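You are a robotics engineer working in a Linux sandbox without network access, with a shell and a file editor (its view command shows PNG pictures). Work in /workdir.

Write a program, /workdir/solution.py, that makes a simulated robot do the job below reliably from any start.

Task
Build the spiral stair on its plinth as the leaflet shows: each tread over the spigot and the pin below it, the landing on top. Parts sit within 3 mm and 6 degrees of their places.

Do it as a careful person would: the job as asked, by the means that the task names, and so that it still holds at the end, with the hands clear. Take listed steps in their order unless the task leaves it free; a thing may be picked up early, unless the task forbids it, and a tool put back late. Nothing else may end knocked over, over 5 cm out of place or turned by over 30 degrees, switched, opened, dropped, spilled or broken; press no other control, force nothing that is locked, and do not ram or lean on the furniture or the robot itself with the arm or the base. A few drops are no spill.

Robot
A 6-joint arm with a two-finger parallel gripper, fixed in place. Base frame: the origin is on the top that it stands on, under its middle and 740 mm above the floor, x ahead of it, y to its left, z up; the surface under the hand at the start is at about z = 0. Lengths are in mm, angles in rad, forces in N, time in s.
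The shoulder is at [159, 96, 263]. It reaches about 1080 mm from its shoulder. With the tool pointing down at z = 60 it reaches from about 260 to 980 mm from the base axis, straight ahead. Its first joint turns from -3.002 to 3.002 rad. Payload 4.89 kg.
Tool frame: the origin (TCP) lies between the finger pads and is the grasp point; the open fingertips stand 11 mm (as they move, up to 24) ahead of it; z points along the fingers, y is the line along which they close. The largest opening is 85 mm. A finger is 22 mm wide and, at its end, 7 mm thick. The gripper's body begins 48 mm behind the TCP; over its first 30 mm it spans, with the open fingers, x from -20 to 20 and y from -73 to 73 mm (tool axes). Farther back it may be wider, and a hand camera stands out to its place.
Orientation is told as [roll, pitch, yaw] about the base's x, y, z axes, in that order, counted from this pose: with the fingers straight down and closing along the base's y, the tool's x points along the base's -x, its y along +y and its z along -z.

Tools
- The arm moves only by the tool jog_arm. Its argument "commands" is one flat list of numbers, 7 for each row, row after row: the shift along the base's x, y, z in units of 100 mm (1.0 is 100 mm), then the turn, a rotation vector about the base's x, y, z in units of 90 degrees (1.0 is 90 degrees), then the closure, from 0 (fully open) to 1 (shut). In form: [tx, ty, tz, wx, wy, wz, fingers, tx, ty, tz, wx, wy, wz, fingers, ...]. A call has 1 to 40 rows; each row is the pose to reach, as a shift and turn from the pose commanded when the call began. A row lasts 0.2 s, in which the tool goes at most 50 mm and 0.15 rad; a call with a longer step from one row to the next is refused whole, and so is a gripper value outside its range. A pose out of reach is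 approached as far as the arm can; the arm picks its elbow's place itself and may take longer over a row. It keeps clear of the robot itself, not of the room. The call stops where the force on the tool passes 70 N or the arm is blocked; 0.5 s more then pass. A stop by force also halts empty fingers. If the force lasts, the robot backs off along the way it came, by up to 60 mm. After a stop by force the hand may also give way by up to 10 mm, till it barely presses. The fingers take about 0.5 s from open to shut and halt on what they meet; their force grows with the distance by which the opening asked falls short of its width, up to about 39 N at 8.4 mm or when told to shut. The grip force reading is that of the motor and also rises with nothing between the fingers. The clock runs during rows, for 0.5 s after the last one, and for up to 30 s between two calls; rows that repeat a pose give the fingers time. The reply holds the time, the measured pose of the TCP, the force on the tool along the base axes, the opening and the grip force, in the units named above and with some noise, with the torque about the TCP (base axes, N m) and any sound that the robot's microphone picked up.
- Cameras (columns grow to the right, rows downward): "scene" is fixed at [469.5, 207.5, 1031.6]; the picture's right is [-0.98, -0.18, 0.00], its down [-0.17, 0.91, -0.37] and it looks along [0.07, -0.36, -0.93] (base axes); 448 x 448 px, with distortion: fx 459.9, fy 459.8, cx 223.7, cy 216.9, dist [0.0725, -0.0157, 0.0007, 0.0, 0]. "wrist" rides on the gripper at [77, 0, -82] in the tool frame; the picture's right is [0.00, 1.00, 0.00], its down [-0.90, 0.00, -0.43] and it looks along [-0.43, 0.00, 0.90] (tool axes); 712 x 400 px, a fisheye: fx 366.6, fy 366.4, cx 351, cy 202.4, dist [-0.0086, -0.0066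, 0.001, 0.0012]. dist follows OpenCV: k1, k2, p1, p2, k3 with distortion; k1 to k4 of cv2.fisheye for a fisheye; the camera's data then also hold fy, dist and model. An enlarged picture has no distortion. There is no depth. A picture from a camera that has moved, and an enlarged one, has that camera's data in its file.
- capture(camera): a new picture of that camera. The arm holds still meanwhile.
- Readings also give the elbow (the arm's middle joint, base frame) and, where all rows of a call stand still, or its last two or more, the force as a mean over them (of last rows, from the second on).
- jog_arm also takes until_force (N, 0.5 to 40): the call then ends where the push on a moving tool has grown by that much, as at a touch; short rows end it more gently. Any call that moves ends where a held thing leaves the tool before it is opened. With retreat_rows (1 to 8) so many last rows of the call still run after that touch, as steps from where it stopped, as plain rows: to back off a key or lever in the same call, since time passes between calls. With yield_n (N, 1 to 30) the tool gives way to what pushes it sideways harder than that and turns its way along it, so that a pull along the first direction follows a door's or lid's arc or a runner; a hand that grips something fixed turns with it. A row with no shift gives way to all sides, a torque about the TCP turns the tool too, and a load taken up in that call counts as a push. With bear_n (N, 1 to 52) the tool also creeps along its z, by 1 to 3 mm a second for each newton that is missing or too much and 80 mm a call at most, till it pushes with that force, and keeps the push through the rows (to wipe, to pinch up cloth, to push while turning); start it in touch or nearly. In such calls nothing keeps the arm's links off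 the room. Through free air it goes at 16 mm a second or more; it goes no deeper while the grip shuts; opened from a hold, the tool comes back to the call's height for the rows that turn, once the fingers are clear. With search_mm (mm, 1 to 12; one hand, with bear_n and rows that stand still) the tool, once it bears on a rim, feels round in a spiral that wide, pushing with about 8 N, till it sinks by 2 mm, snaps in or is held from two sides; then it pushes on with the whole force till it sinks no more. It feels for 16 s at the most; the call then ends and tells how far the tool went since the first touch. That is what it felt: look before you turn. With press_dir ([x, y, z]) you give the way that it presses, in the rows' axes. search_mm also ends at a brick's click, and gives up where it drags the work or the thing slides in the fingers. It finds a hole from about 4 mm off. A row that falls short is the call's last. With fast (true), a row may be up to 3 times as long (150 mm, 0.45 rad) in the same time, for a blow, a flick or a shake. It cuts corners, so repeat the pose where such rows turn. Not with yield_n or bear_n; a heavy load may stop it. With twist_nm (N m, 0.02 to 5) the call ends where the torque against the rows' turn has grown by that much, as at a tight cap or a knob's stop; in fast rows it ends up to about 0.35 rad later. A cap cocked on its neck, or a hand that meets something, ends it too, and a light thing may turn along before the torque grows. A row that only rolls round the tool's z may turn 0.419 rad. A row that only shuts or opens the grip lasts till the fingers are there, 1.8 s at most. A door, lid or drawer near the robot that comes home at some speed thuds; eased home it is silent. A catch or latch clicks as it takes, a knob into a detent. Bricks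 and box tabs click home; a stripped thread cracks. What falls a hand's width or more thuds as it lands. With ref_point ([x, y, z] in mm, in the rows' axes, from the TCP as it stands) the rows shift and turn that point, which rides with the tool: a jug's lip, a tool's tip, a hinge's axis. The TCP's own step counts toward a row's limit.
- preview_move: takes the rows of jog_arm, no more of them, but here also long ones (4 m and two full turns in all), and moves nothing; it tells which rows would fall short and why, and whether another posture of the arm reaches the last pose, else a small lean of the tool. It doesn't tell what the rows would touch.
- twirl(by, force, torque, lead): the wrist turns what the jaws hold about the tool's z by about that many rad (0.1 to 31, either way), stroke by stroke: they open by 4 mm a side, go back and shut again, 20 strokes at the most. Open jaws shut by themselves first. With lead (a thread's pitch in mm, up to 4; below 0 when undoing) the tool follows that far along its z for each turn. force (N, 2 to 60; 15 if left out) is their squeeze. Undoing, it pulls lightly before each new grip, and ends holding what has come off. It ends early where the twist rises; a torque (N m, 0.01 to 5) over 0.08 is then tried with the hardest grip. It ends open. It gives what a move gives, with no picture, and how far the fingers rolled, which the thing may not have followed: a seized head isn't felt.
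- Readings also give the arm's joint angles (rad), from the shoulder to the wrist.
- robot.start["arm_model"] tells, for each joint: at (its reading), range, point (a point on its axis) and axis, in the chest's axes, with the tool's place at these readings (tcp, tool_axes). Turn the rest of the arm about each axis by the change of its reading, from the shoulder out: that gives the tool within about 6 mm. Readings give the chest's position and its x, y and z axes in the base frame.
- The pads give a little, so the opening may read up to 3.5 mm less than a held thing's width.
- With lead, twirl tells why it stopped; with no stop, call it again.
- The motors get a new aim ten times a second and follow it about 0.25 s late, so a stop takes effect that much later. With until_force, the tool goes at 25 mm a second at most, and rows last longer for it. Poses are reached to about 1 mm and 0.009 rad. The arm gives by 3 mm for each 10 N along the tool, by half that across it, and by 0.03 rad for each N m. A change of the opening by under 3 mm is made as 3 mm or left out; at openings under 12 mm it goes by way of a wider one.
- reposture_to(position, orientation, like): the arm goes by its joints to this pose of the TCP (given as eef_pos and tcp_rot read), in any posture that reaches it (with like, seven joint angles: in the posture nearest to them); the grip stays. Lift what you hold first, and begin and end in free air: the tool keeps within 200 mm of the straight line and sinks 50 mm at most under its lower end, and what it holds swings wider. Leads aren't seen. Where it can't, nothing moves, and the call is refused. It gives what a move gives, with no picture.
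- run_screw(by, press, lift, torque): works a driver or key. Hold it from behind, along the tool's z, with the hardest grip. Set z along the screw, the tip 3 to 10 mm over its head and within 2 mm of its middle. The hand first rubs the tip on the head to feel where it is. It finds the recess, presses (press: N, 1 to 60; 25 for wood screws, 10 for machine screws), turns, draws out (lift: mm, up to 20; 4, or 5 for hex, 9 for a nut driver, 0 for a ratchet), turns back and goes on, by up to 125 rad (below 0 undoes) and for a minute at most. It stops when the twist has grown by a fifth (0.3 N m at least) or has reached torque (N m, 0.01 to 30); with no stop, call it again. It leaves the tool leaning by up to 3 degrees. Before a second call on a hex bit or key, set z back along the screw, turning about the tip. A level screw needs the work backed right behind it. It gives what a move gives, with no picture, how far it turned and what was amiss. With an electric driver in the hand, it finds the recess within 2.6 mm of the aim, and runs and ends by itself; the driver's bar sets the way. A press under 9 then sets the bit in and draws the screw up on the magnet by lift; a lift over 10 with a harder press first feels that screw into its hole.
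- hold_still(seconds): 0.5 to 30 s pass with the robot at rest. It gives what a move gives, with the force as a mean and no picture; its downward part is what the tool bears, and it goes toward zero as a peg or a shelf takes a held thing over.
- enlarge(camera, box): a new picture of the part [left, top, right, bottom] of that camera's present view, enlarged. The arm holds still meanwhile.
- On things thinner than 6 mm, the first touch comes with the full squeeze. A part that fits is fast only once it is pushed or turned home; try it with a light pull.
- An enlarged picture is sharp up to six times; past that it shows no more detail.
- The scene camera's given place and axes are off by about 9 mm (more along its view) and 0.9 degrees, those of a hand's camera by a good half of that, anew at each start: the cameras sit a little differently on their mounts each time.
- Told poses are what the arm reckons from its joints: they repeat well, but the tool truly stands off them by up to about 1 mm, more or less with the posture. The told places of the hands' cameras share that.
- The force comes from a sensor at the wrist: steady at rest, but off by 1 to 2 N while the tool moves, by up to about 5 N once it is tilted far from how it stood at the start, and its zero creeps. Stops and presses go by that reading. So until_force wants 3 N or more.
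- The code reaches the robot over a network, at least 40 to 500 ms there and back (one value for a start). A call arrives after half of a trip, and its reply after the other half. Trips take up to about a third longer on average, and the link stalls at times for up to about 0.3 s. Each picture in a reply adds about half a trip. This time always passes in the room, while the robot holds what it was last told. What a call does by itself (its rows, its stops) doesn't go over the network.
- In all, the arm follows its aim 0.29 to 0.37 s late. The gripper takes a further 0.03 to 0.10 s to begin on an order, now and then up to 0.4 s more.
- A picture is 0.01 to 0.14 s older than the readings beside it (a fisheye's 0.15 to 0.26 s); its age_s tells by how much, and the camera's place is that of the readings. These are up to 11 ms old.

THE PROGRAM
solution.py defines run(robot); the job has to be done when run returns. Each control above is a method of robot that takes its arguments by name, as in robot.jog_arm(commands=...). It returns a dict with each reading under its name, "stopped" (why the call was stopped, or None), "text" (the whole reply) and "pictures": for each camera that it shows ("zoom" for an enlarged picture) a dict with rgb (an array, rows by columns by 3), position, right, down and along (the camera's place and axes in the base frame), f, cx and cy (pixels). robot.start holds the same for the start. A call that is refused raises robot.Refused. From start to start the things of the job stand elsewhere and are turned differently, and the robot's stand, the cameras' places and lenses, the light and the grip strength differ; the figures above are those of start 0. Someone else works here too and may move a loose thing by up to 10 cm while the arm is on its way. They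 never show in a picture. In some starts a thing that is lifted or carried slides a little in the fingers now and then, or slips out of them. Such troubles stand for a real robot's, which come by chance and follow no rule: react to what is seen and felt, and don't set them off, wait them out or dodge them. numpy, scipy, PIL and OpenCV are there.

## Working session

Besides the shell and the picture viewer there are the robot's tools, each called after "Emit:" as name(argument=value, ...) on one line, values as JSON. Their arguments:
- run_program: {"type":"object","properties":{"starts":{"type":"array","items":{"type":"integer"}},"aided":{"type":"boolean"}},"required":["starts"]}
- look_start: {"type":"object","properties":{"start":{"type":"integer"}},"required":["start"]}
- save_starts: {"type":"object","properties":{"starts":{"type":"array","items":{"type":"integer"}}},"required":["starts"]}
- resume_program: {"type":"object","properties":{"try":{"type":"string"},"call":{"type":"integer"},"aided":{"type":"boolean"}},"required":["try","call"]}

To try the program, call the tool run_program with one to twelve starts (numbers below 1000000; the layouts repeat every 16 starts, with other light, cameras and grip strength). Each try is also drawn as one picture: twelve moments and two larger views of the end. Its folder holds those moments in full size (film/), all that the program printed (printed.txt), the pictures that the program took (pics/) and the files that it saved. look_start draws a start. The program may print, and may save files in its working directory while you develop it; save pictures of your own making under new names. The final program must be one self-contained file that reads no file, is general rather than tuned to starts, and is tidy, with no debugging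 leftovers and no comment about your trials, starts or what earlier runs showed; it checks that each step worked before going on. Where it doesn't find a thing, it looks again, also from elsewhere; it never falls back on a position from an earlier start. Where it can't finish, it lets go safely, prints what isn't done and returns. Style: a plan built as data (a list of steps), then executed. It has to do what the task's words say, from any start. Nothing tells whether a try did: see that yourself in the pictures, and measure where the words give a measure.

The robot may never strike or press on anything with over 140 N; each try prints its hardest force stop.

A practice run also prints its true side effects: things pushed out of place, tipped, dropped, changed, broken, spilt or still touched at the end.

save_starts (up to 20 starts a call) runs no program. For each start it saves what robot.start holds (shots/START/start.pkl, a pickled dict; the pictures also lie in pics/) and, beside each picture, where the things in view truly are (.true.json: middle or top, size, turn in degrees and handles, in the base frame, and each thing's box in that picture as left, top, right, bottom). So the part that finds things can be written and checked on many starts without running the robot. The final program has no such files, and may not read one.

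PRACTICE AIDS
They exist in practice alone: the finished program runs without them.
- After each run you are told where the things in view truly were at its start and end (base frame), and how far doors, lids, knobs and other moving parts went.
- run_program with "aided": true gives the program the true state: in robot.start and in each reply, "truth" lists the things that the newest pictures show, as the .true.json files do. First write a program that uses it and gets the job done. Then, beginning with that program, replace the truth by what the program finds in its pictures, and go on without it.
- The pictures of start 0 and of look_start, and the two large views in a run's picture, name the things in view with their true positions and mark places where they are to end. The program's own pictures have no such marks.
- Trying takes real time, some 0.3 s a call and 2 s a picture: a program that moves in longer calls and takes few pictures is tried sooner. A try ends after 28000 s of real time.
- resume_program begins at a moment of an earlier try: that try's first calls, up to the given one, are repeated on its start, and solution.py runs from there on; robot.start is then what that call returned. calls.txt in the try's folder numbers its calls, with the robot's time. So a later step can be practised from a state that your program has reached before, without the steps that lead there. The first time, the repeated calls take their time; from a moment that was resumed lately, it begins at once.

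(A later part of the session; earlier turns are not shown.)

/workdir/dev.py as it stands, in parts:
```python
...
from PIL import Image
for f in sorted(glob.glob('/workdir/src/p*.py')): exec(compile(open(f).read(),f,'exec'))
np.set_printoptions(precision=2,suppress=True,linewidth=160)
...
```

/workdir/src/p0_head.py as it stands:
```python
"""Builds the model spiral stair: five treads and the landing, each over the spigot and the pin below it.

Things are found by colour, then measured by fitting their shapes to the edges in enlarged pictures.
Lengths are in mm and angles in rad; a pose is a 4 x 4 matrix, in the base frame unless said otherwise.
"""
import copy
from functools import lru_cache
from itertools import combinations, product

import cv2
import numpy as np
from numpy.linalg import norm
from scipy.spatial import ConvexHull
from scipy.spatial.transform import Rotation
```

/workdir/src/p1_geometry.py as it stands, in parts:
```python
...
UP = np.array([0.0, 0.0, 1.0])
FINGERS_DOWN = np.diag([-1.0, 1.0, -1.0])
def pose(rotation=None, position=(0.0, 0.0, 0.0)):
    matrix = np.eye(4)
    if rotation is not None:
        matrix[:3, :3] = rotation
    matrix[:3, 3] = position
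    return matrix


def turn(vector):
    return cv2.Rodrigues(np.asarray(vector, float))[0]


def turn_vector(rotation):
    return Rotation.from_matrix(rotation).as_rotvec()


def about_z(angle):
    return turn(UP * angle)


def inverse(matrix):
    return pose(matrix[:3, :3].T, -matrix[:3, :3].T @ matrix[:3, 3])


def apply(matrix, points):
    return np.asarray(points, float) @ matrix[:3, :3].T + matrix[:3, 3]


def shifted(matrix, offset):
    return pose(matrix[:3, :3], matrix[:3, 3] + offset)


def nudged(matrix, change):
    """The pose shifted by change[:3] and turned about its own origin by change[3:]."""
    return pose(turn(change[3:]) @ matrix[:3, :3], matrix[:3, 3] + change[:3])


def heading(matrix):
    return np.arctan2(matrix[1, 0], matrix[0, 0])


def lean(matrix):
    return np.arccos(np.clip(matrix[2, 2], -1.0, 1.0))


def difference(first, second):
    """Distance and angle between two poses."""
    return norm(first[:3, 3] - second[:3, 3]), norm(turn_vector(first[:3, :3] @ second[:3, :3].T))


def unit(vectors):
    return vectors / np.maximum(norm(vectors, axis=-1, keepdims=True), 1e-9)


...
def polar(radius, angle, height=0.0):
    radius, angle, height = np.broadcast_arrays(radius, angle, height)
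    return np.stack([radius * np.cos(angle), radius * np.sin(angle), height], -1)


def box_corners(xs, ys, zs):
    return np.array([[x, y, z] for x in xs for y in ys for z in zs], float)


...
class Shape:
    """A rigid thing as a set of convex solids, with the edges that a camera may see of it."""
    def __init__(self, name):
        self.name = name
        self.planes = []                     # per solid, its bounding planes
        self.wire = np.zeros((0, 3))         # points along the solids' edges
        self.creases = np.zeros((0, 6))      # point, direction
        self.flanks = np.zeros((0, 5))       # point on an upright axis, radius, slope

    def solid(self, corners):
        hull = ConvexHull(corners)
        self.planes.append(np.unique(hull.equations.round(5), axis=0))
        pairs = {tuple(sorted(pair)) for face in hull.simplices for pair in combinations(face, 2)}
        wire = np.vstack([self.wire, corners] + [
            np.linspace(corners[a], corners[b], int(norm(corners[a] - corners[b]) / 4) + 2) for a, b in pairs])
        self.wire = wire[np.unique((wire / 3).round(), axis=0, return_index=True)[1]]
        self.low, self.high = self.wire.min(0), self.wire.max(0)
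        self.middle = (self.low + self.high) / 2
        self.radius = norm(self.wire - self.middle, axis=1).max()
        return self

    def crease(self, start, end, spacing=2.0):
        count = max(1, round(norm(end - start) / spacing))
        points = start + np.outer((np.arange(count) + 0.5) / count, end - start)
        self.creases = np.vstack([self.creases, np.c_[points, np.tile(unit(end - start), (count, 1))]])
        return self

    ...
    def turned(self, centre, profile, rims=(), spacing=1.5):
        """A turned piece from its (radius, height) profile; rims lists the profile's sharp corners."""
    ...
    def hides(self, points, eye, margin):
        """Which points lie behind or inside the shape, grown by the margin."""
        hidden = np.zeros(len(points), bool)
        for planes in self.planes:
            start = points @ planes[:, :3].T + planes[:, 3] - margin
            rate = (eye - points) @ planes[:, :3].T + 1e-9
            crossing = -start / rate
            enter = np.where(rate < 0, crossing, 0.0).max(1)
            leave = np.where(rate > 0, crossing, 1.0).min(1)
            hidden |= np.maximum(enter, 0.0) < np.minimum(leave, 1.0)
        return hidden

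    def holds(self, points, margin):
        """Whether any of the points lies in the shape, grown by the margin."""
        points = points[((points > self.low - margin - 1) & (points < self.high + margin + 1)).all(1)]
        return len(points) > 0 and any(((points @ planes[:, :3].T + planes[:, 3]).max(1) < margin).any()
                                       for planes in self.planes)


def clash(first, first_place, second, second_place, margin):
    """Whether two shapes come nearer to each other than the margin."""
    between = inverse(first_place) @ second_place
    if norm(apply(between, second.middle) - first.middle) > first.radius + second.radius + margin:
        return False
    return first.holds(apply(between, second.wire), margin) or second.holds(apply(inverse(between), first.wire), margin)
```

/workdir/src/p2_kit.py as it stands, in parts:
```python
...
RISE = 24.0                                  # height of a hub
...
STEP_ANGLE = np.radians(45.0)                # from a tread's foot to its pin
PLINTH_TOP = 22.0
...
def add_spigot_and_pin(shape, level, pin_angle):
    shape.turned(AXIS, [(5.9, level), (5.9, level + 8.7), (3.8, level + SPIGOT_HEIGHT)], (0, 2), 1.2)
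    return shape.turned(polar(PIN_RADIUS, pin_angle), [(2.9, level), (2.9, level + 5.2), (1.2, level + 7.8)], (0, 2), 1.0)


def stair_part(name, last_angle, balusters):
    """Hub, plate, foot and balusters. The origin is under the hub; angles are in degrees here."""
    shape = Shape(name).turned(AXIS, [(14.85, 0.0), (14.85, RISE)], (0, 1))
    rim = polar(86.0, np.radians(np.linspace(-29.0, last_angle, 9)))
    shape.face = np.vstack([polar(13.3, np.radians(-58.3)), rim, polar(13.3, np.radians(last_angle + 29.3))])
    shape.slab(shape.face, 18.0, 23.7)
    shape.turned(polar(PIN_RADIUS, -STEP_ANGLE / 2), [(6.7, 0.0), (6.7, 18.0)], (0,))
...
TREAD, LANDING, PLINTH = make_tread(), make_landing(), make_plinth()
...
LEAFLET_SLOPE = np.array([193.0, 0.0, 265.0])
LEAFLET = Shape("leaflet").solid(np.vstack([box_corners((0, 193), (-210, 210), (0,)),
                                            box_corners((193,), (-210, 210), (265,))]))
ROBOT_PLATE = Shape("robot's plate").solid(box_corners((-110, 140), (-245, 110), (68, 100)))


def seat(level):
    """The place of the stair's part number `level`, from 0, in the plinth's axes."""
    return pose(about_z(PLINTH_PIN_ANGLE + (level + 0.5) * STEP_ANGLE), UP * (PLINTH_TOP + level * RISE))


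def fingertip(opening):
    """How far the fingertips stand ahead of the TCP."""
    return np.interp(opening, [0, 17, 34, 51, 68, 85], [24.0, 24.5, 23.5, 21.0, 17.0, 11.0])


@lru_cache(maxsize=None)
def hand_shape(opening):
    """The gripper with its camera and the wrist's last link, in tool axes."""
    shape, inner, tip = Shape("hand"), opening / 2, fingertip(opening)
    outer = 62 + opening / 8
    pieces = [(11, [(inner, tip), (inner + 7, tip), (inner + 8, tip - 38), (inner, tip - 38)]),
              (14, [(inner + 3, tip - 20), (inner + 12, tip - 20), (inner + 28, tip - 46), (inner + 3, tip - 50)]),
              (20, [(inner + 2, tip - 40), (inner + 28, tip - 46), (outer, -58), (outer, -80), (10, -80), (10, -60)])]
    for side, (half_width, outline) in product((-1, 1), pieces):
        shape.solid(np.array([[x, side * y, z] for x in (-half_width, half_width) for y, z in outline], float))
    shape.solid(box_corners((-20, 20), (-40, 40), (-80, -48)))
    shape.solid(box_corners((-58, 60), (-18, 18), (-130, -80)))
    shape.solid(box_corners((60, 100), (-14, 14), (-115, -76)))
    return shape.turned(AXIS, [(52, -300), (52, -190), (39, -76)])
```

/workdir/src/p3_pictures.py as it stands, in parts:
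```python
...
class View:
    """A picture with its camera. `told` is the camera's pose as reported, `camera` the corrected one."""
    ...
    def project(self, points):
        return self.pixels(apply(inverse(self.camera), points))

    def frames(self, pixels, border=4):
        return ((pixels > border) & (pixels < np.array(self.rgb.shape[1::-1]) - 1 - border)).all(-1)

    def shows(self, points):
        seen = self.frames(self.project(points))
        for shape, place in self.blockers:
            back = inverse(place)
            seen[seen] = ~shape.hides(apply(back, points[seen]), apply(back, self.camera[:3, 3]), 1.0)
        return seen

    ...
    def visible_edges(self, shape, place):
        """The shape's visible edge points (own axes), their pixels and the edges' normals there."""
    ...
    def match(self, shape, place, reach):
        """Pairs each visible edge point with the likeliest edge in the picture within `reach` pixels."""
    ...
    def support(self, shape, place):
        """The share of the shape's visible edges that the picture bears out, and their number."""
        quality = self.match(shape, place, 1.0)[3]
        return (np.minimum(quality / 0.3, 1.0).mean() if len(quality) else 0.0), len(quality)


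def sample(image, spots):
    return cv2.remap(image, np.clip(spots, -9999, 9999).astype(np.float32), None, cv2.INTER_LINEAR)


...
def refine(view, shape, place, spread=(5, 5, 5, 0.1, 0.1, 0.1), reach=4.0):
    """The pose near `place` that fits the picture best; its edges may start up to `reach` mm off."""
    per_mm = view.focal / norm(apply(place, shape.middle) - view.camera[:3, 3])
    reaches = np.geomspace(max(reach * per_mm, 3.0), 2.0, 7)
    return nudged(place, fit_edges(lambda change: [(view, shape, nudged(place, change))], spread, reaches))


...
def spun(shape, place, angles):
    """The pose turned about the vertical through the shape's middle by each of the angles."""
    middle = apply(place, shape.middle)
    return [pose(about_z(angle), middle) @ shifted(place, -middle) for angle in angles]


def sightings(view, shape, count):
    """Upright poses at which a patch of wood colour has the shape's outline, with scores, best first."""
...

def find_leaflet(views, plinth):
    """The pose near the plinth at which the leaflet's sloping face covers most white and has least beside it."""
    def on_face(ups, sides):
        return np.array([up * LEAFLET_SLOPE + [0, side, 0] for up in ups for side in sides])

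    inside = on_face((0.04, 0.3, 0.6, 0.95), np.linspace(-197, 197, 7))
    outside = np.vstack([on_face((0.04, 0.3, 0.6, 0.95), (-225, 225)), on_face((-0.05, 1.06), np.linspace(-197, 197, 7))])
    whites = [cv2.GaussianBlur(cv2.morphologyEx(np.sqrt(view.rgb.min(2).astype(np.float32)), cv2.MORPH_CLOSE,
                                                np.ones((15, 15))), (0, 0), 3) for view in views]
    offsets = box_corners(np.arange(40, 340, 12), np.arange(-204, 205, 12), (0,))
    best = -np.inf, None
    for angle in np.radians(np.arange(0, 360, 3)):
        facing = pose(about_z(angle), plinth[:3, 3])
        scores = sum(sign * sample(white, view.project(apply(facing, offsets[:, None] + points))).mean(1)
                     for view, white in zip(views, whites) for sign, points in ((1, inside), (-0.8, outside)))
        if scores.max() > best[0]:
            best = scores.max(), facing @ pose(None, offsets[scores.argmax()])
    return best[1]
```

View /workdir/pics/a.png

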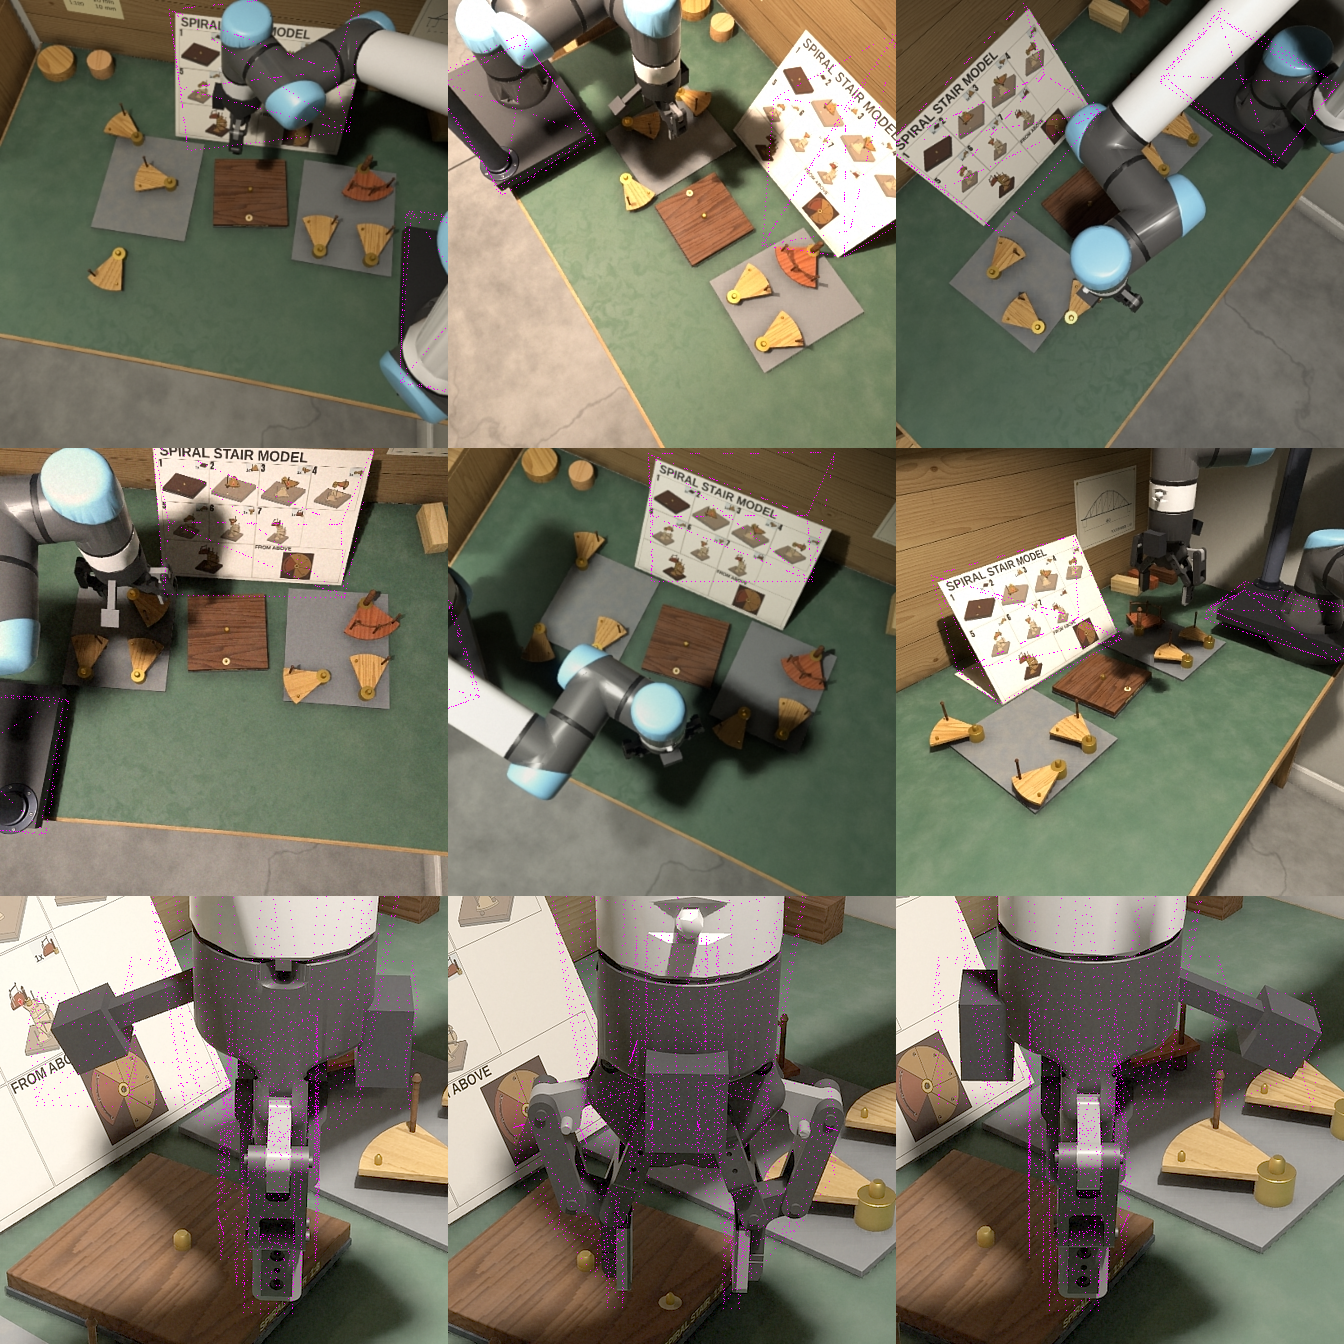

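```bash
cd /workdir; python - <<'E'
s=open('src/p1_geometry.py').read()
s=s.replace('''        self.planes = []                     # per solid, its bounding planes
''','''        self.solids = []                     # bounding planes, and centre and radius of a ball around
''')
a=s.index("    def solid(self"); b=s.index("    def crease(self")
s=s[:a]+'''    def add_wire(self, points):
        wire = np.vstack([self.wire, points])
        self.wire = wire[np.unique((wire / 3).round(), axis=0, return_index=True)[1]]
        self.low, self.high = wire.min(0), wire.max(0)
        self.middle = (self.low + self.high) / 2
        self.radius = norm(wire - self.middle, axis=1).max()
        return self

    def solid(self, corners):
        hull, centre = ConvexHull(corners), corners.mean(0)
        self.solids.append((np.unique(hull.equations.round(5), axis=0), centre, norm(corners - centre, axis=1).max()))
        pairs = {tuple(sorted(pair)) for face in hull.simplices for pair in combinations(face, 2)}
        return self.add_wire(np.vstack([corners] + [
            np.linspace(corners[a], corners[b], int(norm(corners[a] - corners[b]) / 4) + 2) for a, b in pairs]))

    def join(self, other, place):
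        """Adds another shape, which stands upright at the pose."""
        rotation, back = place[:3, :3], inverse(place)
        self.solids += [(planes @ back, apply(place, centre), radius) for planes, centre, radius in other.solids]
        creases = np.c_[apply(place, other.creases[:, :3]), other.creases[:, 3:] @ rotation.T]
        self.creases = np.vstack([self.creases, creases])
        self.flanks = np.vstack([self.flanks, np.c_[apply(place, other.flanks[:, :3]), other.flanks[:, 3:]]])
        return self.add_wire(apply(place, other.wire))

'''+s[b:]
a=s.index("        for planes in self.planes:"); b=s.index("    def holds(")
s=s[:a]+'''        sights = unit(points - eye)
        for planes, centre, radius in self.solids:
            aside = norm(centre - eye) ** 2 - (sights @ (centre - eye)) ** 2
            near = ~hidden & (aside < (radius + 2) ** 2)
            start = points[near] @ planes[:, :3].T + planes[:, 3] - margin
            rate = (eye - points[near]) @ planes[:, :3].T + 1e-9
            enter = np.where(rate < 0, -start / rate, 0.0).max(1, initial=0.0)
            leave = np.where(rate > 0, -start / rate, 1.0).min(1, initial=1.0)
            hidden[near] = enter < leave
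        return hidden

'''+s[b:]
s=s.replace("for planes in self.planes)","for planes, _, _ in self.solids)")
open('src/p1_geometry.py','w').write(s)

s=open('src/p2_kit.py').read()
a=s.index("ROBOT_PLATE"); b=s.index("def seat(")
s=s[:a]+'''WALL_BEHIND_LEAFLET = 200.0                  # from the leaflet's lower edge
STAND = (Shape("robot's stand").solid(box_corners((-110, 138), (-238, 110), (68, 100)))
         .solid(box_corners((-95, 5), (-230, -140), (100, 600))).turned(np.array([60.0, 0, 0]), [(76, 100), (62, 340)]))
WRIST = Shape("wrist").solid(box_corners((-145, 50), (-190, 45), (-50, 50)))


'''+s[b:]
s=s.replace('''def hand_shape(opening):
    """The gripper with its camera and the wrist's last link, in tool axes."""
    shape, inner, tip = Shape("hand"), opening / 2, fingertip(opening)''','''def finger_shape(opening):
    """Pads, fingers and their links, in tool axes."""
    shape, inner, tip = Shape("fingers"), opening / 2, fingertip(opening)''')
s=s.replace('''    shape.solid(box_corners((-20, 20), (-40, 40), (-80, -48)))
''','''    return shape


@lru_cache(maxsize=None)
def hand_shape(opening):
    """The gripper with its camera and the arm's last link, in tool axes."""
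    shape = Shape("hand").join(finger_shape(opening), np.eye(4))
    shape.solid(box_corners((-20, 20), (-40, 40), (-80, -48)))
''').replace("(-130, -80)","(-130, -84)").replace("(-115, -76)","(-115, -77)")
open('src/p2_kit.py','w').write(s)

s=open('src/p3_pictures.py').read()
s=s[:s.index("def find_leaflet")]+'''def leaflet_pose(views, plinth):
    """The pose near the plinth at which the leaflet's outline best parts white from what is darker."""
    ups, sides = np.linspace(0.08, 0.92, 6), np.linspace(-185, 185, 8)

    def outline(inset):
        spots = [(up, side * (210 - inset)) for up in ups for side in (-1, 1)]
        spots += [(up, side) for up in (inset / 328, 1 - inset / 328) for side in sides]
        return np.array([up * LEAFLET_SLOPE + [0, side, 0] for up, side in spots])

    whites = [np.log(cv2.medianBlur(np.ascontiguousarray(view.rgb.min(2)), 3) + np.float32(8)) for view in views]
    offsets = box_corners(np.arange(50, 340, 10), np.arange(-204, 205, 12), (0,))[:, None]
    best = -np.inf, None
    for angle in np.radians(np.arange(0, 360, 3)):
        facing, scores = pose(about_z(angle), plinth[:3, 3]), 0.0
        for view, white in zip(views, whites):
            inside, outside = (view.project(apply(facing, offsets + outline(inset))) for inset in (13, -13))
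            contrast = np.clip(sample(white, inside) - sample(white, outside) - 0.25, -0.3, 0.5)
            scores = scores + (contrast * view.frames(inside, 1) * view.frames(outside, 1)).sum(1)
        if scores.max() > best[0]:
            best = scores.max(), facing @ pose(None, offsets[scores.argmax(), 0])
    return best[1]
'''
open('src/p3_pictures.py','w').write(s)
E
cat > src/p4_arm.py <<'E'
# ---------------------------------------------------------------- the arm

FULL_OPENING = 85.0
SPIN_LIMIT = 2.97                            # of the last joint
ELBOW_SPAN = (158.0, 808.0)                  # usable distances from the shoulder to the forearm's end


class Setback(Exception):
    """A step did not work as meant."""


class Arm:
    """Moves the tool through poses, and knows which of them the arm reaches in its elbow-up posture."""

    def __init__(self, robot):
        self.robot = robot
        self.read(robot.start)
        self.commanded = self.tool
        self.opening = float(np.clip(self.width, 0.0, FULL_OPENING))
        model = robot.start["arm_model"]
        points, axes = np.array(model["point"]), np.array(model["axis"])
        flat = points - np.outer(points @ axes[1], axes[1])
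        wrist = points[5] + axes[5] * ((points[6] - points[5]) @ axes[5])
        self.shoulder = points[0] + robot.start["chest position"]
        self.upper_arm, self.forearm = norm(flat[3] - flat[1]), norm(flat[4] - flat[3])
        self.side_offset = (points[5] - points[0]) @ axes[1]
        self.wrist_link, self.hand_length = norm(wrist - points[5]), norm(model["tcp"] - wrist)

    def read(self, reply):
        self.tool = pose(Rotation.from_euler("xyz", reply["tcp_rot"]).as_matrix() @ FINGERS_DOWN, reply["eef_pos"])
        self.width = reply["grip_width"]

    def wrist(self, position, pointing):
        """The wrist's centre, with x along the last link but one and y along the elbow's axis."""
        centre = position - self.hand_length * pointing
        x, y, _ = centre - self.shoulder
        side = polar(1.0, np.arctan2(y, x) - np.arcsin(min(1.0, self.side_offset / np.hypot(x, y))) + np.pi / 2)
        link = unit(np.cross(pointing, side))
        return pose(np.column_stack([link, side, np.cross(link, side)]), centre)

    def spin(self, tool):
        """The last joint's angle at a pose of the tool."""
        link = self.wrist(tool[:3, 3], tool[:3, 2])[:3, 0]
        return np.arctan2(link @ tool[:3, 1], -link @ tool[:3, 0])

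    def tool_at(self, position, pointing, spin):
        link = self.wrist(position, pointing)[:3, 0]
        return pose(np.column_stack([-link, np.cross(link, pointing), pointing]) @ about_z(spin), position)

    def reaches(self, tool):
        wrist = self.wrist(tool[:3, 3], tool[:3, 2])
        link, side = wrist[:3, 0], wrist[:3, 1]
        ahead = np.cross(side, UP)
        end = wrist[:3, 3] - self.wrist_link * link - self.shoulder
        span = np.hypot(end @ ahead, end[2])
        if not ELBOW_SPAN[0] < span < ELBOW_SPAN[1] or end @ ahead < 30 or abs(side @ tool[:3, 2]) > 0.93:
            return False
        bend = np.arccos((span ** 2 + self.forearm ** 2 - self.upper_arm ** 2) / (2 * span * self.forearm))
        pitch = np.arctan2(end @ ahead, end[2]) + bend + np.arctan2(link[2], link @ ahead)
        return 0.3 < pitch < 4.3 and abs(np.arctan2(ahead[1], ahead[0])) < 2.9 and abs(self.spin(tool)) < SPIN_LIMIT

    def swing(self, start, end, step):
        """Poses along a straight way on which the last joint turns evenly, so never through its end."""
        first, last = self.spin(start), self.spin(end)
        count = int(norm(end[:3, 3] - start[:3, 3]) / step) + 1
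        while True:
            path = [self.tool_at((1 - t) * start[:3, 3] + t * end[:3, 3], unit((1 - t) * start[:3, 2] + t * end[:3, 2]),
                                 (1 - t) * first + t * last) for t in np.arange(count + 1) / count]
            widest = max(difference(a, b)[1] for a, b in zip(path, path[1:]))
            if widest < 0.135 or count > 150:
                return path[1:]
            count = min(int(count * widest / 0.13) + 1, 151)

    def rows(self, path):
        rows = []
        for tool in path:
            rotation = turn_vector(tool[:3, :3] @ self.commanded[:3, :3].T)
            rows += [*(tool - self.commanded)[:3, 3] / 100, *rotation / (np.pi / 2), 1 - self.opening / FULL_OPENING]
        return [float(number) for number in rows]

    def allows(self, path):
        """Asks the robot whether it can follow the path."""
        picked = path[::-1][::len(path) // 39 + 1][::-1]
        try:
            return "fall short" not in self.robot.preview_move(commands=self.rows(picked))["text"]
        except self.robot.Refused:
            return False

    def follow(self, path, **options):
        """Moves through the poses and lets the arm settle. Returns why it stopped early, if it did."""
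        path = path + [path[-1]] * (0 if options else 1)
        for first in range(0, len(path), 40):
            piece = path[first:first + 40]
            reply = self.robot.jog_arm(commands=self.rows(piece), **options)
            self.read(reply)
            distance, angle = difference(self.tool, piece[-1])
            if reply["stopped"] or "out of reach" in reply["text"] or distance > 4 or angle > 0.03:
                self.commanded = self.tool
                return reply["stopped"] or "the arm fell short"
            self.commanded = piece[-1]
        return None

    def move(self, path, **options):
        reason = self.follow(path, **options)
        if reason:
            raise Setback(reason)

    def slide(self, goal, step=20.0, **options):
        """Goes straight from the commanded pose to the goal."""
        return self.follow(line(self.commanded, goal, step), **options)

    def trim(self, goal):
        """Brings the measured pose, rather than the commanded one, close to the goal."""
        for _ in range(3):
            distance, angle = difference(self.tool, goal)
            if distance < 0.35 and angle < 0.004:
                break
            self.move(line(self.commanded, goal @ inverse(self.tool) @ self.commanded, 5.0))

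    def set_opening(self, opening):
        self.opening = opening
        self.follow([self.commanded] * 2)


def line(start, end, step):
    """Poses along the straight way and the shortest turn, without the first."""
    change = np.r_[end[:3, 3] - start[:3, 3], turn_vector(end[:3, :3] @ start[:3, :3].T)]
    count = int(max(norm(change[:3]) / step, norm(change[3:]) / 0.1)) + 1
    return [nudged(start, change * (k + 1) / count) for k in range(count)]
E
cat > src/p5_grips.py <<'E'
# ---------------------------------------------------------------- grips

APPROACH = 85.0                              # length of the straight way into and out of a grip


class Grip:
    """A way to hold a part: the tool's pose in the part's axes, and the width between the pads."""

    def __init__(self, tool, width, cost, firm):
        self.tool, self.width, self.cost = tool, width, cost
        self.firm = firm                     # fit for setting the part on the stair, with the part in full view
        self.opening = width + 16


@lru_cache(maxsize=None)
def grips(shape):
    """Grips across the round pieces on the part's axis, the plainest first."""
    # width, height of the middle, depths between the pads, cost, firm
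    pieces = [(30, 15.0, (9.0, 5.5), 0.0, True), (12, 30.0, (4.8, 3.3, 2.0), 4.0, False)]
    if shape is LANDING:
        pieces = [(14, 47.0, (18.0, 8.0), 0.0, True), (30, 15.0, (9.0, 5.5), 2.0, True)]
    swivels = [-8, 8, -172, 172, *range(-165, 181, 15)]
    pitches = [0] + [side * pitch for pitch in (8, 16, 24, 32, 40, 50, 60, 75, 90, 105, 120, 135, 150, 170)
                     for side in (-1, 1)]
    middle = 15 if shape is LANDING else 0
    found = []
    for (width, height, depths, cost, firm), swivel, pitch in product(pieces, swivels, pitches):
        rotation = about_z(np.radians(swivel + 180)) @ FINGERS_DOWN @ turn([0, np.radians(pitch), 0])
        for (rank, depth), aside in product(enumerate(depths), (0.0, -3.5, 3.5, -6.0, 6.0)):
            effort = cost + abs(swivel - middle) / 60 + abs(pitch) / 25 + 0.8 * rank + aside ** 2 / 60
            found.append(Grip(pose(rotation, UP * height - rotation @ [aside, 0.0, fingertip(width) - depth]), width,
                              effort, firm and abs(swivel - middle) <= 45 and abs(pitch) <= 32))
    return sorted(found, key=lambda grip: grip.cost)


def backed(tool, distance):
    return tool @ pose(None, -UP * distance)


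@lru_cache(maxsize=None)
def fits(shape, grip):
    """Whether the hand can come, open, to the grip and shut without meeting the rest of the part."""
    ways = [(grip.width + 3, 0.0, 0.6)] + [(grip.opening, back, 0.6) for back in (0, 10, 20, 35, 50, 65)]
    return not any(clash(shape, np.eye(4), hand_shape(opening), backed(grip.tool, back), margin)
                   for opening, back, margin in ways)
E
cat > src/p6_job.py <<'E'
# ---------------------------------------------------------------- the job

SURE = 0.55                                  # share of a thing's edges that a picture must bear out
HOVER = 17.0                                 # a part this high over its seat is just clear of the spigot
OVERHEAD = 72.0                              # and this high it is clear of the balusters
KIT = [TREAD] * 5 + [LANDING]


class Part:
    def __init__(self, shape, place):
        self.shape, self.place = shape, place

    def middle(self):
        return apply(self.place, self.shape.middle)


class Bench:
    """What is known of the things on the bench, and the ways to move among them and to look at them."""

    def __init__(self, robot):
        self.robot, self.arm = robot, Arm(robot)
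        self.lens = View(robot.start["pictures"]["wrist"])
        self.mount = inverse(self.arm.tool) @ self.lens.told
        self.correction = np.eye(4)          # of the hand camera's told pose
        self.stair = None                    # the plinth with what is built on it, as one part
        self.built = []                      # parts on the stair, placed in the plinth's axes
        self.loose = []
        self.leaflet = None
        self.held = None                     # placed in the tool's axes
        self.grip = None

    def things(self, but=()):
        known = [self.stair, self.leaflet, Part(STAND, np.eye(4)), *self.loose]
        return [thing for thing in known if thing and thing not in but]

    # ---- moving

    def free(self, tool, opening, load=None, margin=10.0, but=()):
        """Whether hand, wrist and load keep the margin to the bench and the things on it."""
        bodies = [(hand_shape(round(opening)), tool), (WRIST, self.arm.wrist(tool[:3, 3], tool[:3, 2]))]
        if load:
            bodies.append((load.shape, tool @ load.place))
        for shape, place in bodies:
            points = apply(place, shape.wire)
            if points[:, 2].min() < margin and not (load and shape is load.shape and margin < 5):
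                return False
            if self.leaflet and apply(inverse(self.leaflet.place), points)[:, 0].max() > WALL_BEHIND_LEAFLET:
                return False
            for thing in self.things(but):
                if shape is WRIST and thing.shape is STAND:
                    continue
                room = {LEAFLET: 15.0 + margin, STAND: min(margin, 4.0)}.get(thing.shape, margin)
                if clash(thing.shape, thing.place, shape, place, room):
                    return False
        return True

    def aloft(self, tool, height):
        """A pose over the given one, shifted toward the middle of the arm's range as far as needed."""
        position = np.array([*tool[:2, 3], max(tool[2, 3], height)])
        outward = (position - self.arm.shoulder) * [1, 1, 0]
        for shift in np.arange(0, 300, 15) * np.sign(550 - norm(outward)):
            raised = self.arm.tool_at(position + shift * unit(outward), tool[:3, 2], self.arm.spin(tool))
            if self.arm.reaches(raised):
                break
        return raised

    def route(self, goal, then=()):
        """A free way from here to the goal that the robot can follow, along with the poses after it; or None."""
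        arm, start = self.arm, self.arm.commanded
        opening = self.grip.width if self.held else FULL_OPENING
        ways = [[]]
        for height in max(start[2, 3], goal[2, 3]) + np.array([0, 50, 110, 190]):
            first, last = self.aloft(start, height), self.aloft(goal, height)
            outward = ((first + last)[:3, 3] / 2 - arm.shoulder) * [1, 1, 0]
            around = arm.shoulder * [1, 1, 0] + unit(outward) * np.clip(norm(outward), 450, 700) + UP * height
            ways += [[first, last], [first, arm.tool_at(around, -UP, (arm.spin(start) + arm.spin(goal)) / 2), last]]
        for way in ways:
            corners, path = [start, *way, goal], []
            for here, there in zip(corners, corners[1:]):
                path += arm.swing(here, there, 30.0) + [there]
            between = [tool for tool in path if max(difference(tool, start) * np.array([1, 100])) > 25]
            if all(map(arm.reaches, between)) and all(self.free(tool, opening, self.held) for tool in between):
                if arm.allows(path + list(then)):
                    return path
        return None

    def go(self, goals):
        """Goes to the first of the poses that can be reached."""
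        for goal in goals:
            if self.arm.reaches(goal) and self.free(goal, self.grip.width if self.held else FULL_OPENING, self.held):
                path = self.route(goal)
                if path:
                    return self.arm.move(path)
        raise Setback("no free way")

    # ---- looking

    def blocked(self, view, tool, but=()):
        view.blockers = [(finger_shape(2 * round(self.arm.width / 2)), tool)]
        view.blockers += [(thing.shape, thing.place) for thing in self.things(but) if thing.shape is not LEAFLET]
        if self.held and self.held not in but:
            view.blockers.append((self.held.shape, tool @ self.held.place))
        view.tool = tool
        return view

    def foreseen(self, tool, but=()):
        """The hand camera's view from a pose of the tool, without taking a picture."""
        view = copy.copy(self.lens)
        view.camera = tool @ self.mount @ self.correction
        return self.blocked(view, tool, but)

    def snap(self, points=None, room=0.0, but=()):
        """A picture from the hand, enlarged on the points with `room` mm around them."""
        if points is None:
            picture = self.robot.capture(camera="wrist")["pictures"]["wrist"]
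        else:
            wide = self.foreseen(self.arm.tool)
            pixels, size = wide.project(points), np.array(wide.rgb.shape[1::-1])
            border = 6 + room * wide.focal / norm(points.mean(0) - wide.camera[:3, 3])
            low = np.clip(pixels.min(0) - border, [40, 0], size - [100, 60])
            high = np.clip(pixels.max(0) + border, low + 60, size - [40, 0])
            picture = self.robot.enlarge(camera="wrist", box=[int(v) for v in (*low, *high)])["pictures"]["zoom"]
        view = View(picture, self.correction)
        return self.blocked(view, view.told @ inverse(self.mount), but)

    def look_at(self, thing, distance, spin=None, slant=0.25):
        """Brings the empty hand to where its camera sees the thing from about that far."""
        arm, middle = self.arm, thing.middle()
        points = apply(thing.place, thing.shape.wire[::len(thing.shape.wire) // 60])
        wanted = arm.spin(arm.commanded) if spin is None else spin
        options = []
        for yaw, more, farther in product(np.radians(np.arange(0, 360, 20)), (0.0, 0.2, 0.4), (1.0, 1.3, 1.6)):
            rotation = about_z(yaw) @ FINGERS_DOWN
            sight = distance * farther * np.array([-np.sin(slant + more), 0.0, np.cos(slant + more)])
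            tool = pose(rotation, middle - rotation @ (self.mount[:3, 3] + sight))
            if arm.reaches(tool):
                unseen = 1 - self.foreseen(tool, [thing]).shows(points).mean()
                options.append((abs(arm.spin(tool) - wanted) + 3 * more + 3 * farther + 8 * unseen, tool))
        arm.opening = FULL_OPENING
        self.go(tool for _, tool in sorted(options, key=lambda option: option[0]))

    def measure(self, thing, span, turns=(0.0,)):
        """Finds the thing within `span` mm of its known place and notes its pose. False if it is not there."""
        view = self.snap(apply(thing.place, thing.shape.wire), span, [thing])
        place, share = locate(view, thing.shape, spun(thing.shape, thing.place, turns), span)
        if share >= SURE:
            thing.place = place
        return share >= SURE

    def measure_held(self):
        """Finds how the part sits in the fingers."""
        part = self.held
        if abs(self.arm.width - self.grip.width) < 8:
            view = self.snap(apply(self.arm.tool @ part.place, part.shape.wire), 4.0, [part])
            guess = view.tool @ part.place
            slides = [(0, 0, 0)], list(product((-0.1, 0, 0.1), np.arange(-0.6, 0.61, 0.06), np.arange(-0.3, 0.31, 0.06)))
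            for turns in slides:
                guesses = [guess @ pose(turn(t), UP * 15) @ pose(None, -UP * 15) for t in turns]
                place, share = locate(view, part.shape, guesses, 14.0, tries=6)
                if share >= SURE + 0.1:
                    break
            if share >= SURE:
                part.place = inverse(view.tool) @ place
                return view
        raise Setback(f"the {part.shape.name} is not in the fingers as it should be")


class Builder(Bench):
    """The steps of the job."""

    def find_plinth(self):
        """Sights the plinth from afar, then measures it from above."""
        arm = self.arm
        self.stair = None
        for swing in (0.0, 0.6, -1.2, 0.6):
            outward = about_z(swing) @ (arm.commanded[:3, 3] - arm.shoulder) * [1, 1, 0]
            above = arm.shoulder * [1, 1, 0] + unit(outward) * (400.0 if swing else norm(outward))
            self.go([self.aloft(arm.tool_at(above, -UP, arm.spin(arm.commanded)), 350.0)])
            views = [View(self.robot.capture(camera="scene")["pictures"]["scene"]), self.snap()]
            score, place = max((sightings(view, PLINTH, 1)[0] for view in views), key=lambda sighting: sighting[0])
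            if score < 1.1:
                continue
            self.go([self.aloft(arm.tool_at(place[:3, 3], -UP, 0.0), 350.0)])
            stair = Part(self.stair_shape(), place)
            self.look_at(stair, 330.0)
            if self.measure_stair(stair):
                self.stair = stair
                return
        raise Setback("the plinth is not to be seen")

    def stair_shape(self):
        shape = Shape("stair").join(PLINTH, np.eye(4))
        for part in self.built:
            shape.join(part.shape, part.place)
        return shape

    def measure_stair(self, stair):
        """Finds the plinth near its known place, however it is turned."""
        view = self.snap(apply(stair.place, stair.shape.wire), 60.0, [stair])
        spread = (10, 10, 10, 0.02, 0.02, 0.1)
        guesses = [stair.place @ pose(about_z(angle)) for angle in np.radians(np.arange(0, 360, 3))]
        place, _ = locate(view, stair.shape, guesses, 120.0, spread=spread)
        quarters = [refine(view, stair.shape, place @ pose(about_z(k * np.pi / 2)), spread, 2.0) for k in range(4)]
        shares = [view.support(stair.shape, quarter)[0] for quarter in quarters]
        if max(shares) >= SURE:
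            stair.place = quarters[np.argmax(shares)]
        return max(shares) >= SURE

    def calibrate(self):
        """Finds how the hand camera truly sits, from views of the plinth, and where the leaflet stands."""
        views, places, around = [], [], []
        for spin, slant, distance in ((0.0, 0.35, 330.0), (-2.0, 0.15, 270.0), (2.0, 0.5, 270.0)):
            self.look_at(self.stair, distance, spin, slant)
            views.append(self.snap(apply(self.stair.place, PLINTH.wire), 15.0, [self.stair]))
            around.append(self.snap())
            place, share = locate(views[-1], PLINTH, spun(PLINTH, self.stair.place, (-0.03, 0, 0.03)), 35.0,
                                  spread=(10, 10, 10, 0.02, 0.02, 0.1))
            if share < SURE:
                raise Setback("the plinth is not where it was")
            places.append(inverse(views[-1].camera) @ place)
        level = pose(about_z(heading(self.stair.place)), self.stair.place[:3, 3] * [1, 1, 0])
        corners = PLINTH.face + UP * PLINTH_TOP

        def misses(numbers):
            plinth = level @ pose(about_z(numbers[8]), [*numbers[6:8], 0.0])
            seen = [apply(view.told @ nudged(np.eye(4), numbers[:6]) @ place, corners) for view, place in zip(views, places)]
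            return np.r_[np.ravel(seen - apply(plinth, corners)), numbers[:6] / [10, 10, 10, 0.015, 0.015, 0.015]]

        fit = least_squares(misses, np.zeros(9), x_scale="jac")
        if abs(fit.fun[:-6]).max() > 2.5:
            raise Setback("the views of the plinth do not agree")
        self.correction = nudged(np.eye(4), fit.x[:6])
        self.stair.place = level @ pose(about_z(fit.x[8]), [*fit.x[6:8], 0.0])
        for view in around:
            view.camera = view.told @ self.correction
        scene = View(self.robot.start["pictures"]["scene"])
        self.leaflet = Part(LEAFLET, leaflet_pose(around + [scene], self.stair.place))

    def missing(self):
        """The kinds of part of which fewer are known than the stair needs."""
        known = [part.shape for part in [*self.built, *self.loose, self.held] if part]
        return [shape for shape in (TREAD, LANDING) if known.count(shape) < KIT.count(shape)]

    def unexplained(self, view, least):
        """Patches on the bench that may be missing parts, the likeliest first."""
        found = [(score, Part(shape, place)) for shape in self.missing() for score, place in sightings(view, shape, 14)]
        return [part for score, part in sorted(found, key=lambda sighting: -sighting[0])
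                if score > least and self.may_lie_at(part.middle())]

    def may_lie_at(self, point):
        back, aside, _ = apply(inverse(self.leaflet.place), point)
        return (norm(point - self.stair.middle()) < 650 and back < (0 if abs(aside) < 210 else WALL_BEHIND_LEAFLET)
                and all(norm((point - part.middle())[:2]) > 40 for part in self.loose))

    def find_parts(self):
        """Looks where the scene camera shows something like a part, then all round, till all parts are known."""
        scene = View(self.robot.capture(camera="scene")["pictures"]["scene"])
        spots = self.unexplained(scene, 1.7)
        row = heading(self.leaflet.place) + np.pi / 2
        spots += [Part(TREAD, pose(None, self.stair.place[:3, 3] + polar(280.0, row + angle) - TREAD.middle * [1, 1, 0]))
                  for angle in np.radians([0, 180, 40, 140, 90])]
        for spot in spots:
            if not self.missing():
                return
            if not self.may_lie_at(spot.middle()):
                continue
            self.look_at(spot, 360.0, slant=0.35)
            for part in self.unexplained(self.snap(), 1.3):
                if (part.shape in self.missing() and norm(part.middle() - spot.middle()) < 300
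                        and self.may_lie_at(part.middle()) and self.measure(part, 25.0, np.radians(np.arange(-16, 17, 4)))):
                    self.loose.append(part)
        if self.missing():
            raise Setback(f"a {self.missing()[0].name} is not to be found")

    # ---- picking up

    def seating_path(self, target, in_hand):
        tool = target @ inverse(in_hand)
        return [shifted(tool, UP * height) for height in (OVERHEAD, 55.0, 35.0, HOVER, 0.0)]

    def can_seat(self, grip, in_hand):
        """Whether the hand, holding a part so, can set it on the stair and draw back."""
        path = self.seating_path(self.stair.place @ seat(len(self.built)), in_hand)
        path += [backed(path[-1], distance) for distance in (25.0, 50.0, APPROACH)]
        return (grip.firm and all(map(self.arm.reaches, path))
                and all(self.free(tool, grip.opening, margin=0.5) for tool in path))

    def pick_plans(self, part, direct):
        """Grips with which the part can be taken from where it lies."""
        for grip in grips(part.shape):
            tool = part.place @ grip.tool
            if tool[2, 2] > -0.4 or (direct and not grip.firm):
                continue
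            path, load = [backed(tool, distance) for distance in (0.0, 15.0, 35.0, 60.0, APPROACH)], Part(part.shape, inverse(grip.tool))
            if (all(map(self.arm.reaches, path)) and fits(part.shape, grip)
                    and all(self.free(tool, grip.opening, None, 3.0, [part]) for tool in path)
                    and all(self.free(tool, grip.width, load, 1.0, [part]) for tool in path[1:])
                    and (self.can_seat(grip, load.place) if direct else next(self.parkings(grip, load, [part]), None) is not None)):
                yield grip

    def approach(self, shape):
        """Chooses the part of that kind that is easiest to take, and brings the open hand over it."""
        for direct in (True, False):
            plans = [(grip, part) for part in self.loose if part.shape is shape
                     for grip in islice(self.pick_plans(part, direct), 6)]
            for grip, part in sorted(plans, key=lambda plan: plan[0].cost + norm(plan[1].middle() - self.stair.middle()) / 300):
                tool = part.place @ grip.tool
                path = self.route(backed(tool, APPROACH), [tool])
                if path:
                    self.arm.opening = grip.opening + 20
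                    self.arm.move(path)
                    return part, grip
        raise Setback(f"no {shape.name} can be gripped where it lies")

    def pick(self, shape):
        arm = self.arm
        part, grip = self.approach(shape)
        planned = part.place
        if not self.measure(part, 15.0, (-0.05, 0.0, 0.05)):
            self.loose.remove(part)
            raise Setback(f"the {shape.name} is no longer where it was")
        if max(difference(planned, part.place) * np.array([1, 100])) > 10:
            raise Setback(f"the {shape.name} has shifted")
        tool = part.place @ grip.tool
        arm.opening = grip.opening
        arm.move(line(arm.commanded, backed(tool, APPROACH), 20.0))
        touched = arm.slide(tool, 5.0, until_force=6.0)
        if touched or not self.measure(part, 8.0) or norm((part.place @ grip.tool - arm.tool)[:3, 3]) > 5:
            arm.slide(backed(arm.commanded, APPROACH))
            raise Setback(f"the fingers did not get round the {shape.name}")
        arm.trim(part.place @ grip.tool)
        arm.set_opening(0.0)
        self.loose.remove(part)
        self.held, self.grip = Part(shape, inverse(grip.tool)), grip
        lifted = shifted(arm.commanded, UP * 15)
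        arm.move(line(arm.commanded, lifted, 5.0) + line(lifted, backed(lifted, APPROACH), 20.0))
        self.measure_held()

    # ---- setting down

    def parkings(self, grip, load, but=()):
        """Poses of the tool at which the load stands on the bare bench, fit to be taken anew."""
        front = heading(self.leaflet.place) + np.pi
        for (distance, angle), spin in product(product((200.0, 260.0), (0.0, 0.4, -0.4)), (0.0, 0.8, -0.8, 1.6, -1.6, 2.4, -2.4)):
            middle = self.stair.place[:3, 3] * [1, 1, 0] + polar(distance, front + angle)
            rotation = about_z(heading(self.arm.tool_at(middle, -UP, spin)))
            place = pose(rotation, middle - rotation @ load.shape.middle * [1, 1, 0])
            tool = place @ inverse(load.place)
            path = [shifted(tool, UP * 40), tool, backed(tool, APPROACH)]
            if (all(map(self.arm.reaches, path)) and all(self.free(tool, grip.opening, margin=1.0, but=but) for tool in path)
                    and not any(clash(thing.shape, thing.place, load.shape, place, 20.0) for thing in self.things(but))):
                yield tool

    def release(self):
        """Opens the fingers, draws back, and returns the part as it was left."""
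        part = Part(self.held.shape, self.arm.tool @ self.held.place)
        self.arm.set_opening(self.grip.opening)
        self.held = None
        self.arm.slide(backed(self.arm.commanded, APPROACH), 15.0)
        return part

    def park(self):
        """Sets the held part down on the bench."""
        arm = self.arm
        self.go(shifted(tool, UP * 40) for tool in self.parkings(self.grip, self.held))
        self.measure_held()
        place = arm.tool @ self.held.place
        level = pose(about_z(heading(place)), place[:3, 3]) @ inverse(self.held.place)
        arm.move(line(arm.commanded, level, 10.0))
        arm.slide(shifted(level, -UP * (place[2, 3] + 2.0)), 3.0, until_force=4.0)
        self.loose.append(self.release())

    def measure_target(self):
        """Looks past the held part at the top of the stair; returns the pose that the held part must get."""
        stair, level = self.stair, len(self.built)
        top = self.built[-1] if self.built else Part(PLINTH, np.eye(4))
        step = pose(about_z(STEP_ANGLE), UP * RISE) if self.built else seat(0)
        over = self.seating_path(stair.place @ seat(level), self.held.place)[0]
        points = apply(stair.place @ seat(level - 1), TREAD.wire[abs(TREAD.wire[:, 2] - 28) < 9])
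        sideways = unit(over[:3, 1] * [1, 1, 0])
        options = [shifted(over, aside * sideways + back * np.cross(UP, sideways) + UP * 8)
                   for aside, back in product((-90, -65, -40, 65, 90, 115), (-30, 0, 30))]
        self.go(sorted(options, key=lambda tool: difference(tool, over)[0] / 400 - self.foreseen(tool, [stair]).shows(points).mean()))
        self.measure_held()
        view = self.snap(points, 12.0 if self.built else 45.0, [stair])
        place, share = locate(view, top.shape, [stair.place @ top.place], 8.0, spread=(3, 3, 1, 0.004, 0.004, 0.05))
        if share < SURE:
            self.stair.doubtful = True
            raise Setback("the stair is no longer where it was")
        stair.place = place @ inverse(top.place)
        target = place @ step
        return pose(about_z(heading(target)), target[:3, 3])

    def set_on_stair(self):
        """Lowers the held part over the spigot and the pin, and lets go once it is down."""
        arm = self.arm
        target = self.measure_target()
        over, *_, hover, _ = self.seating_path(target, self.held.place)
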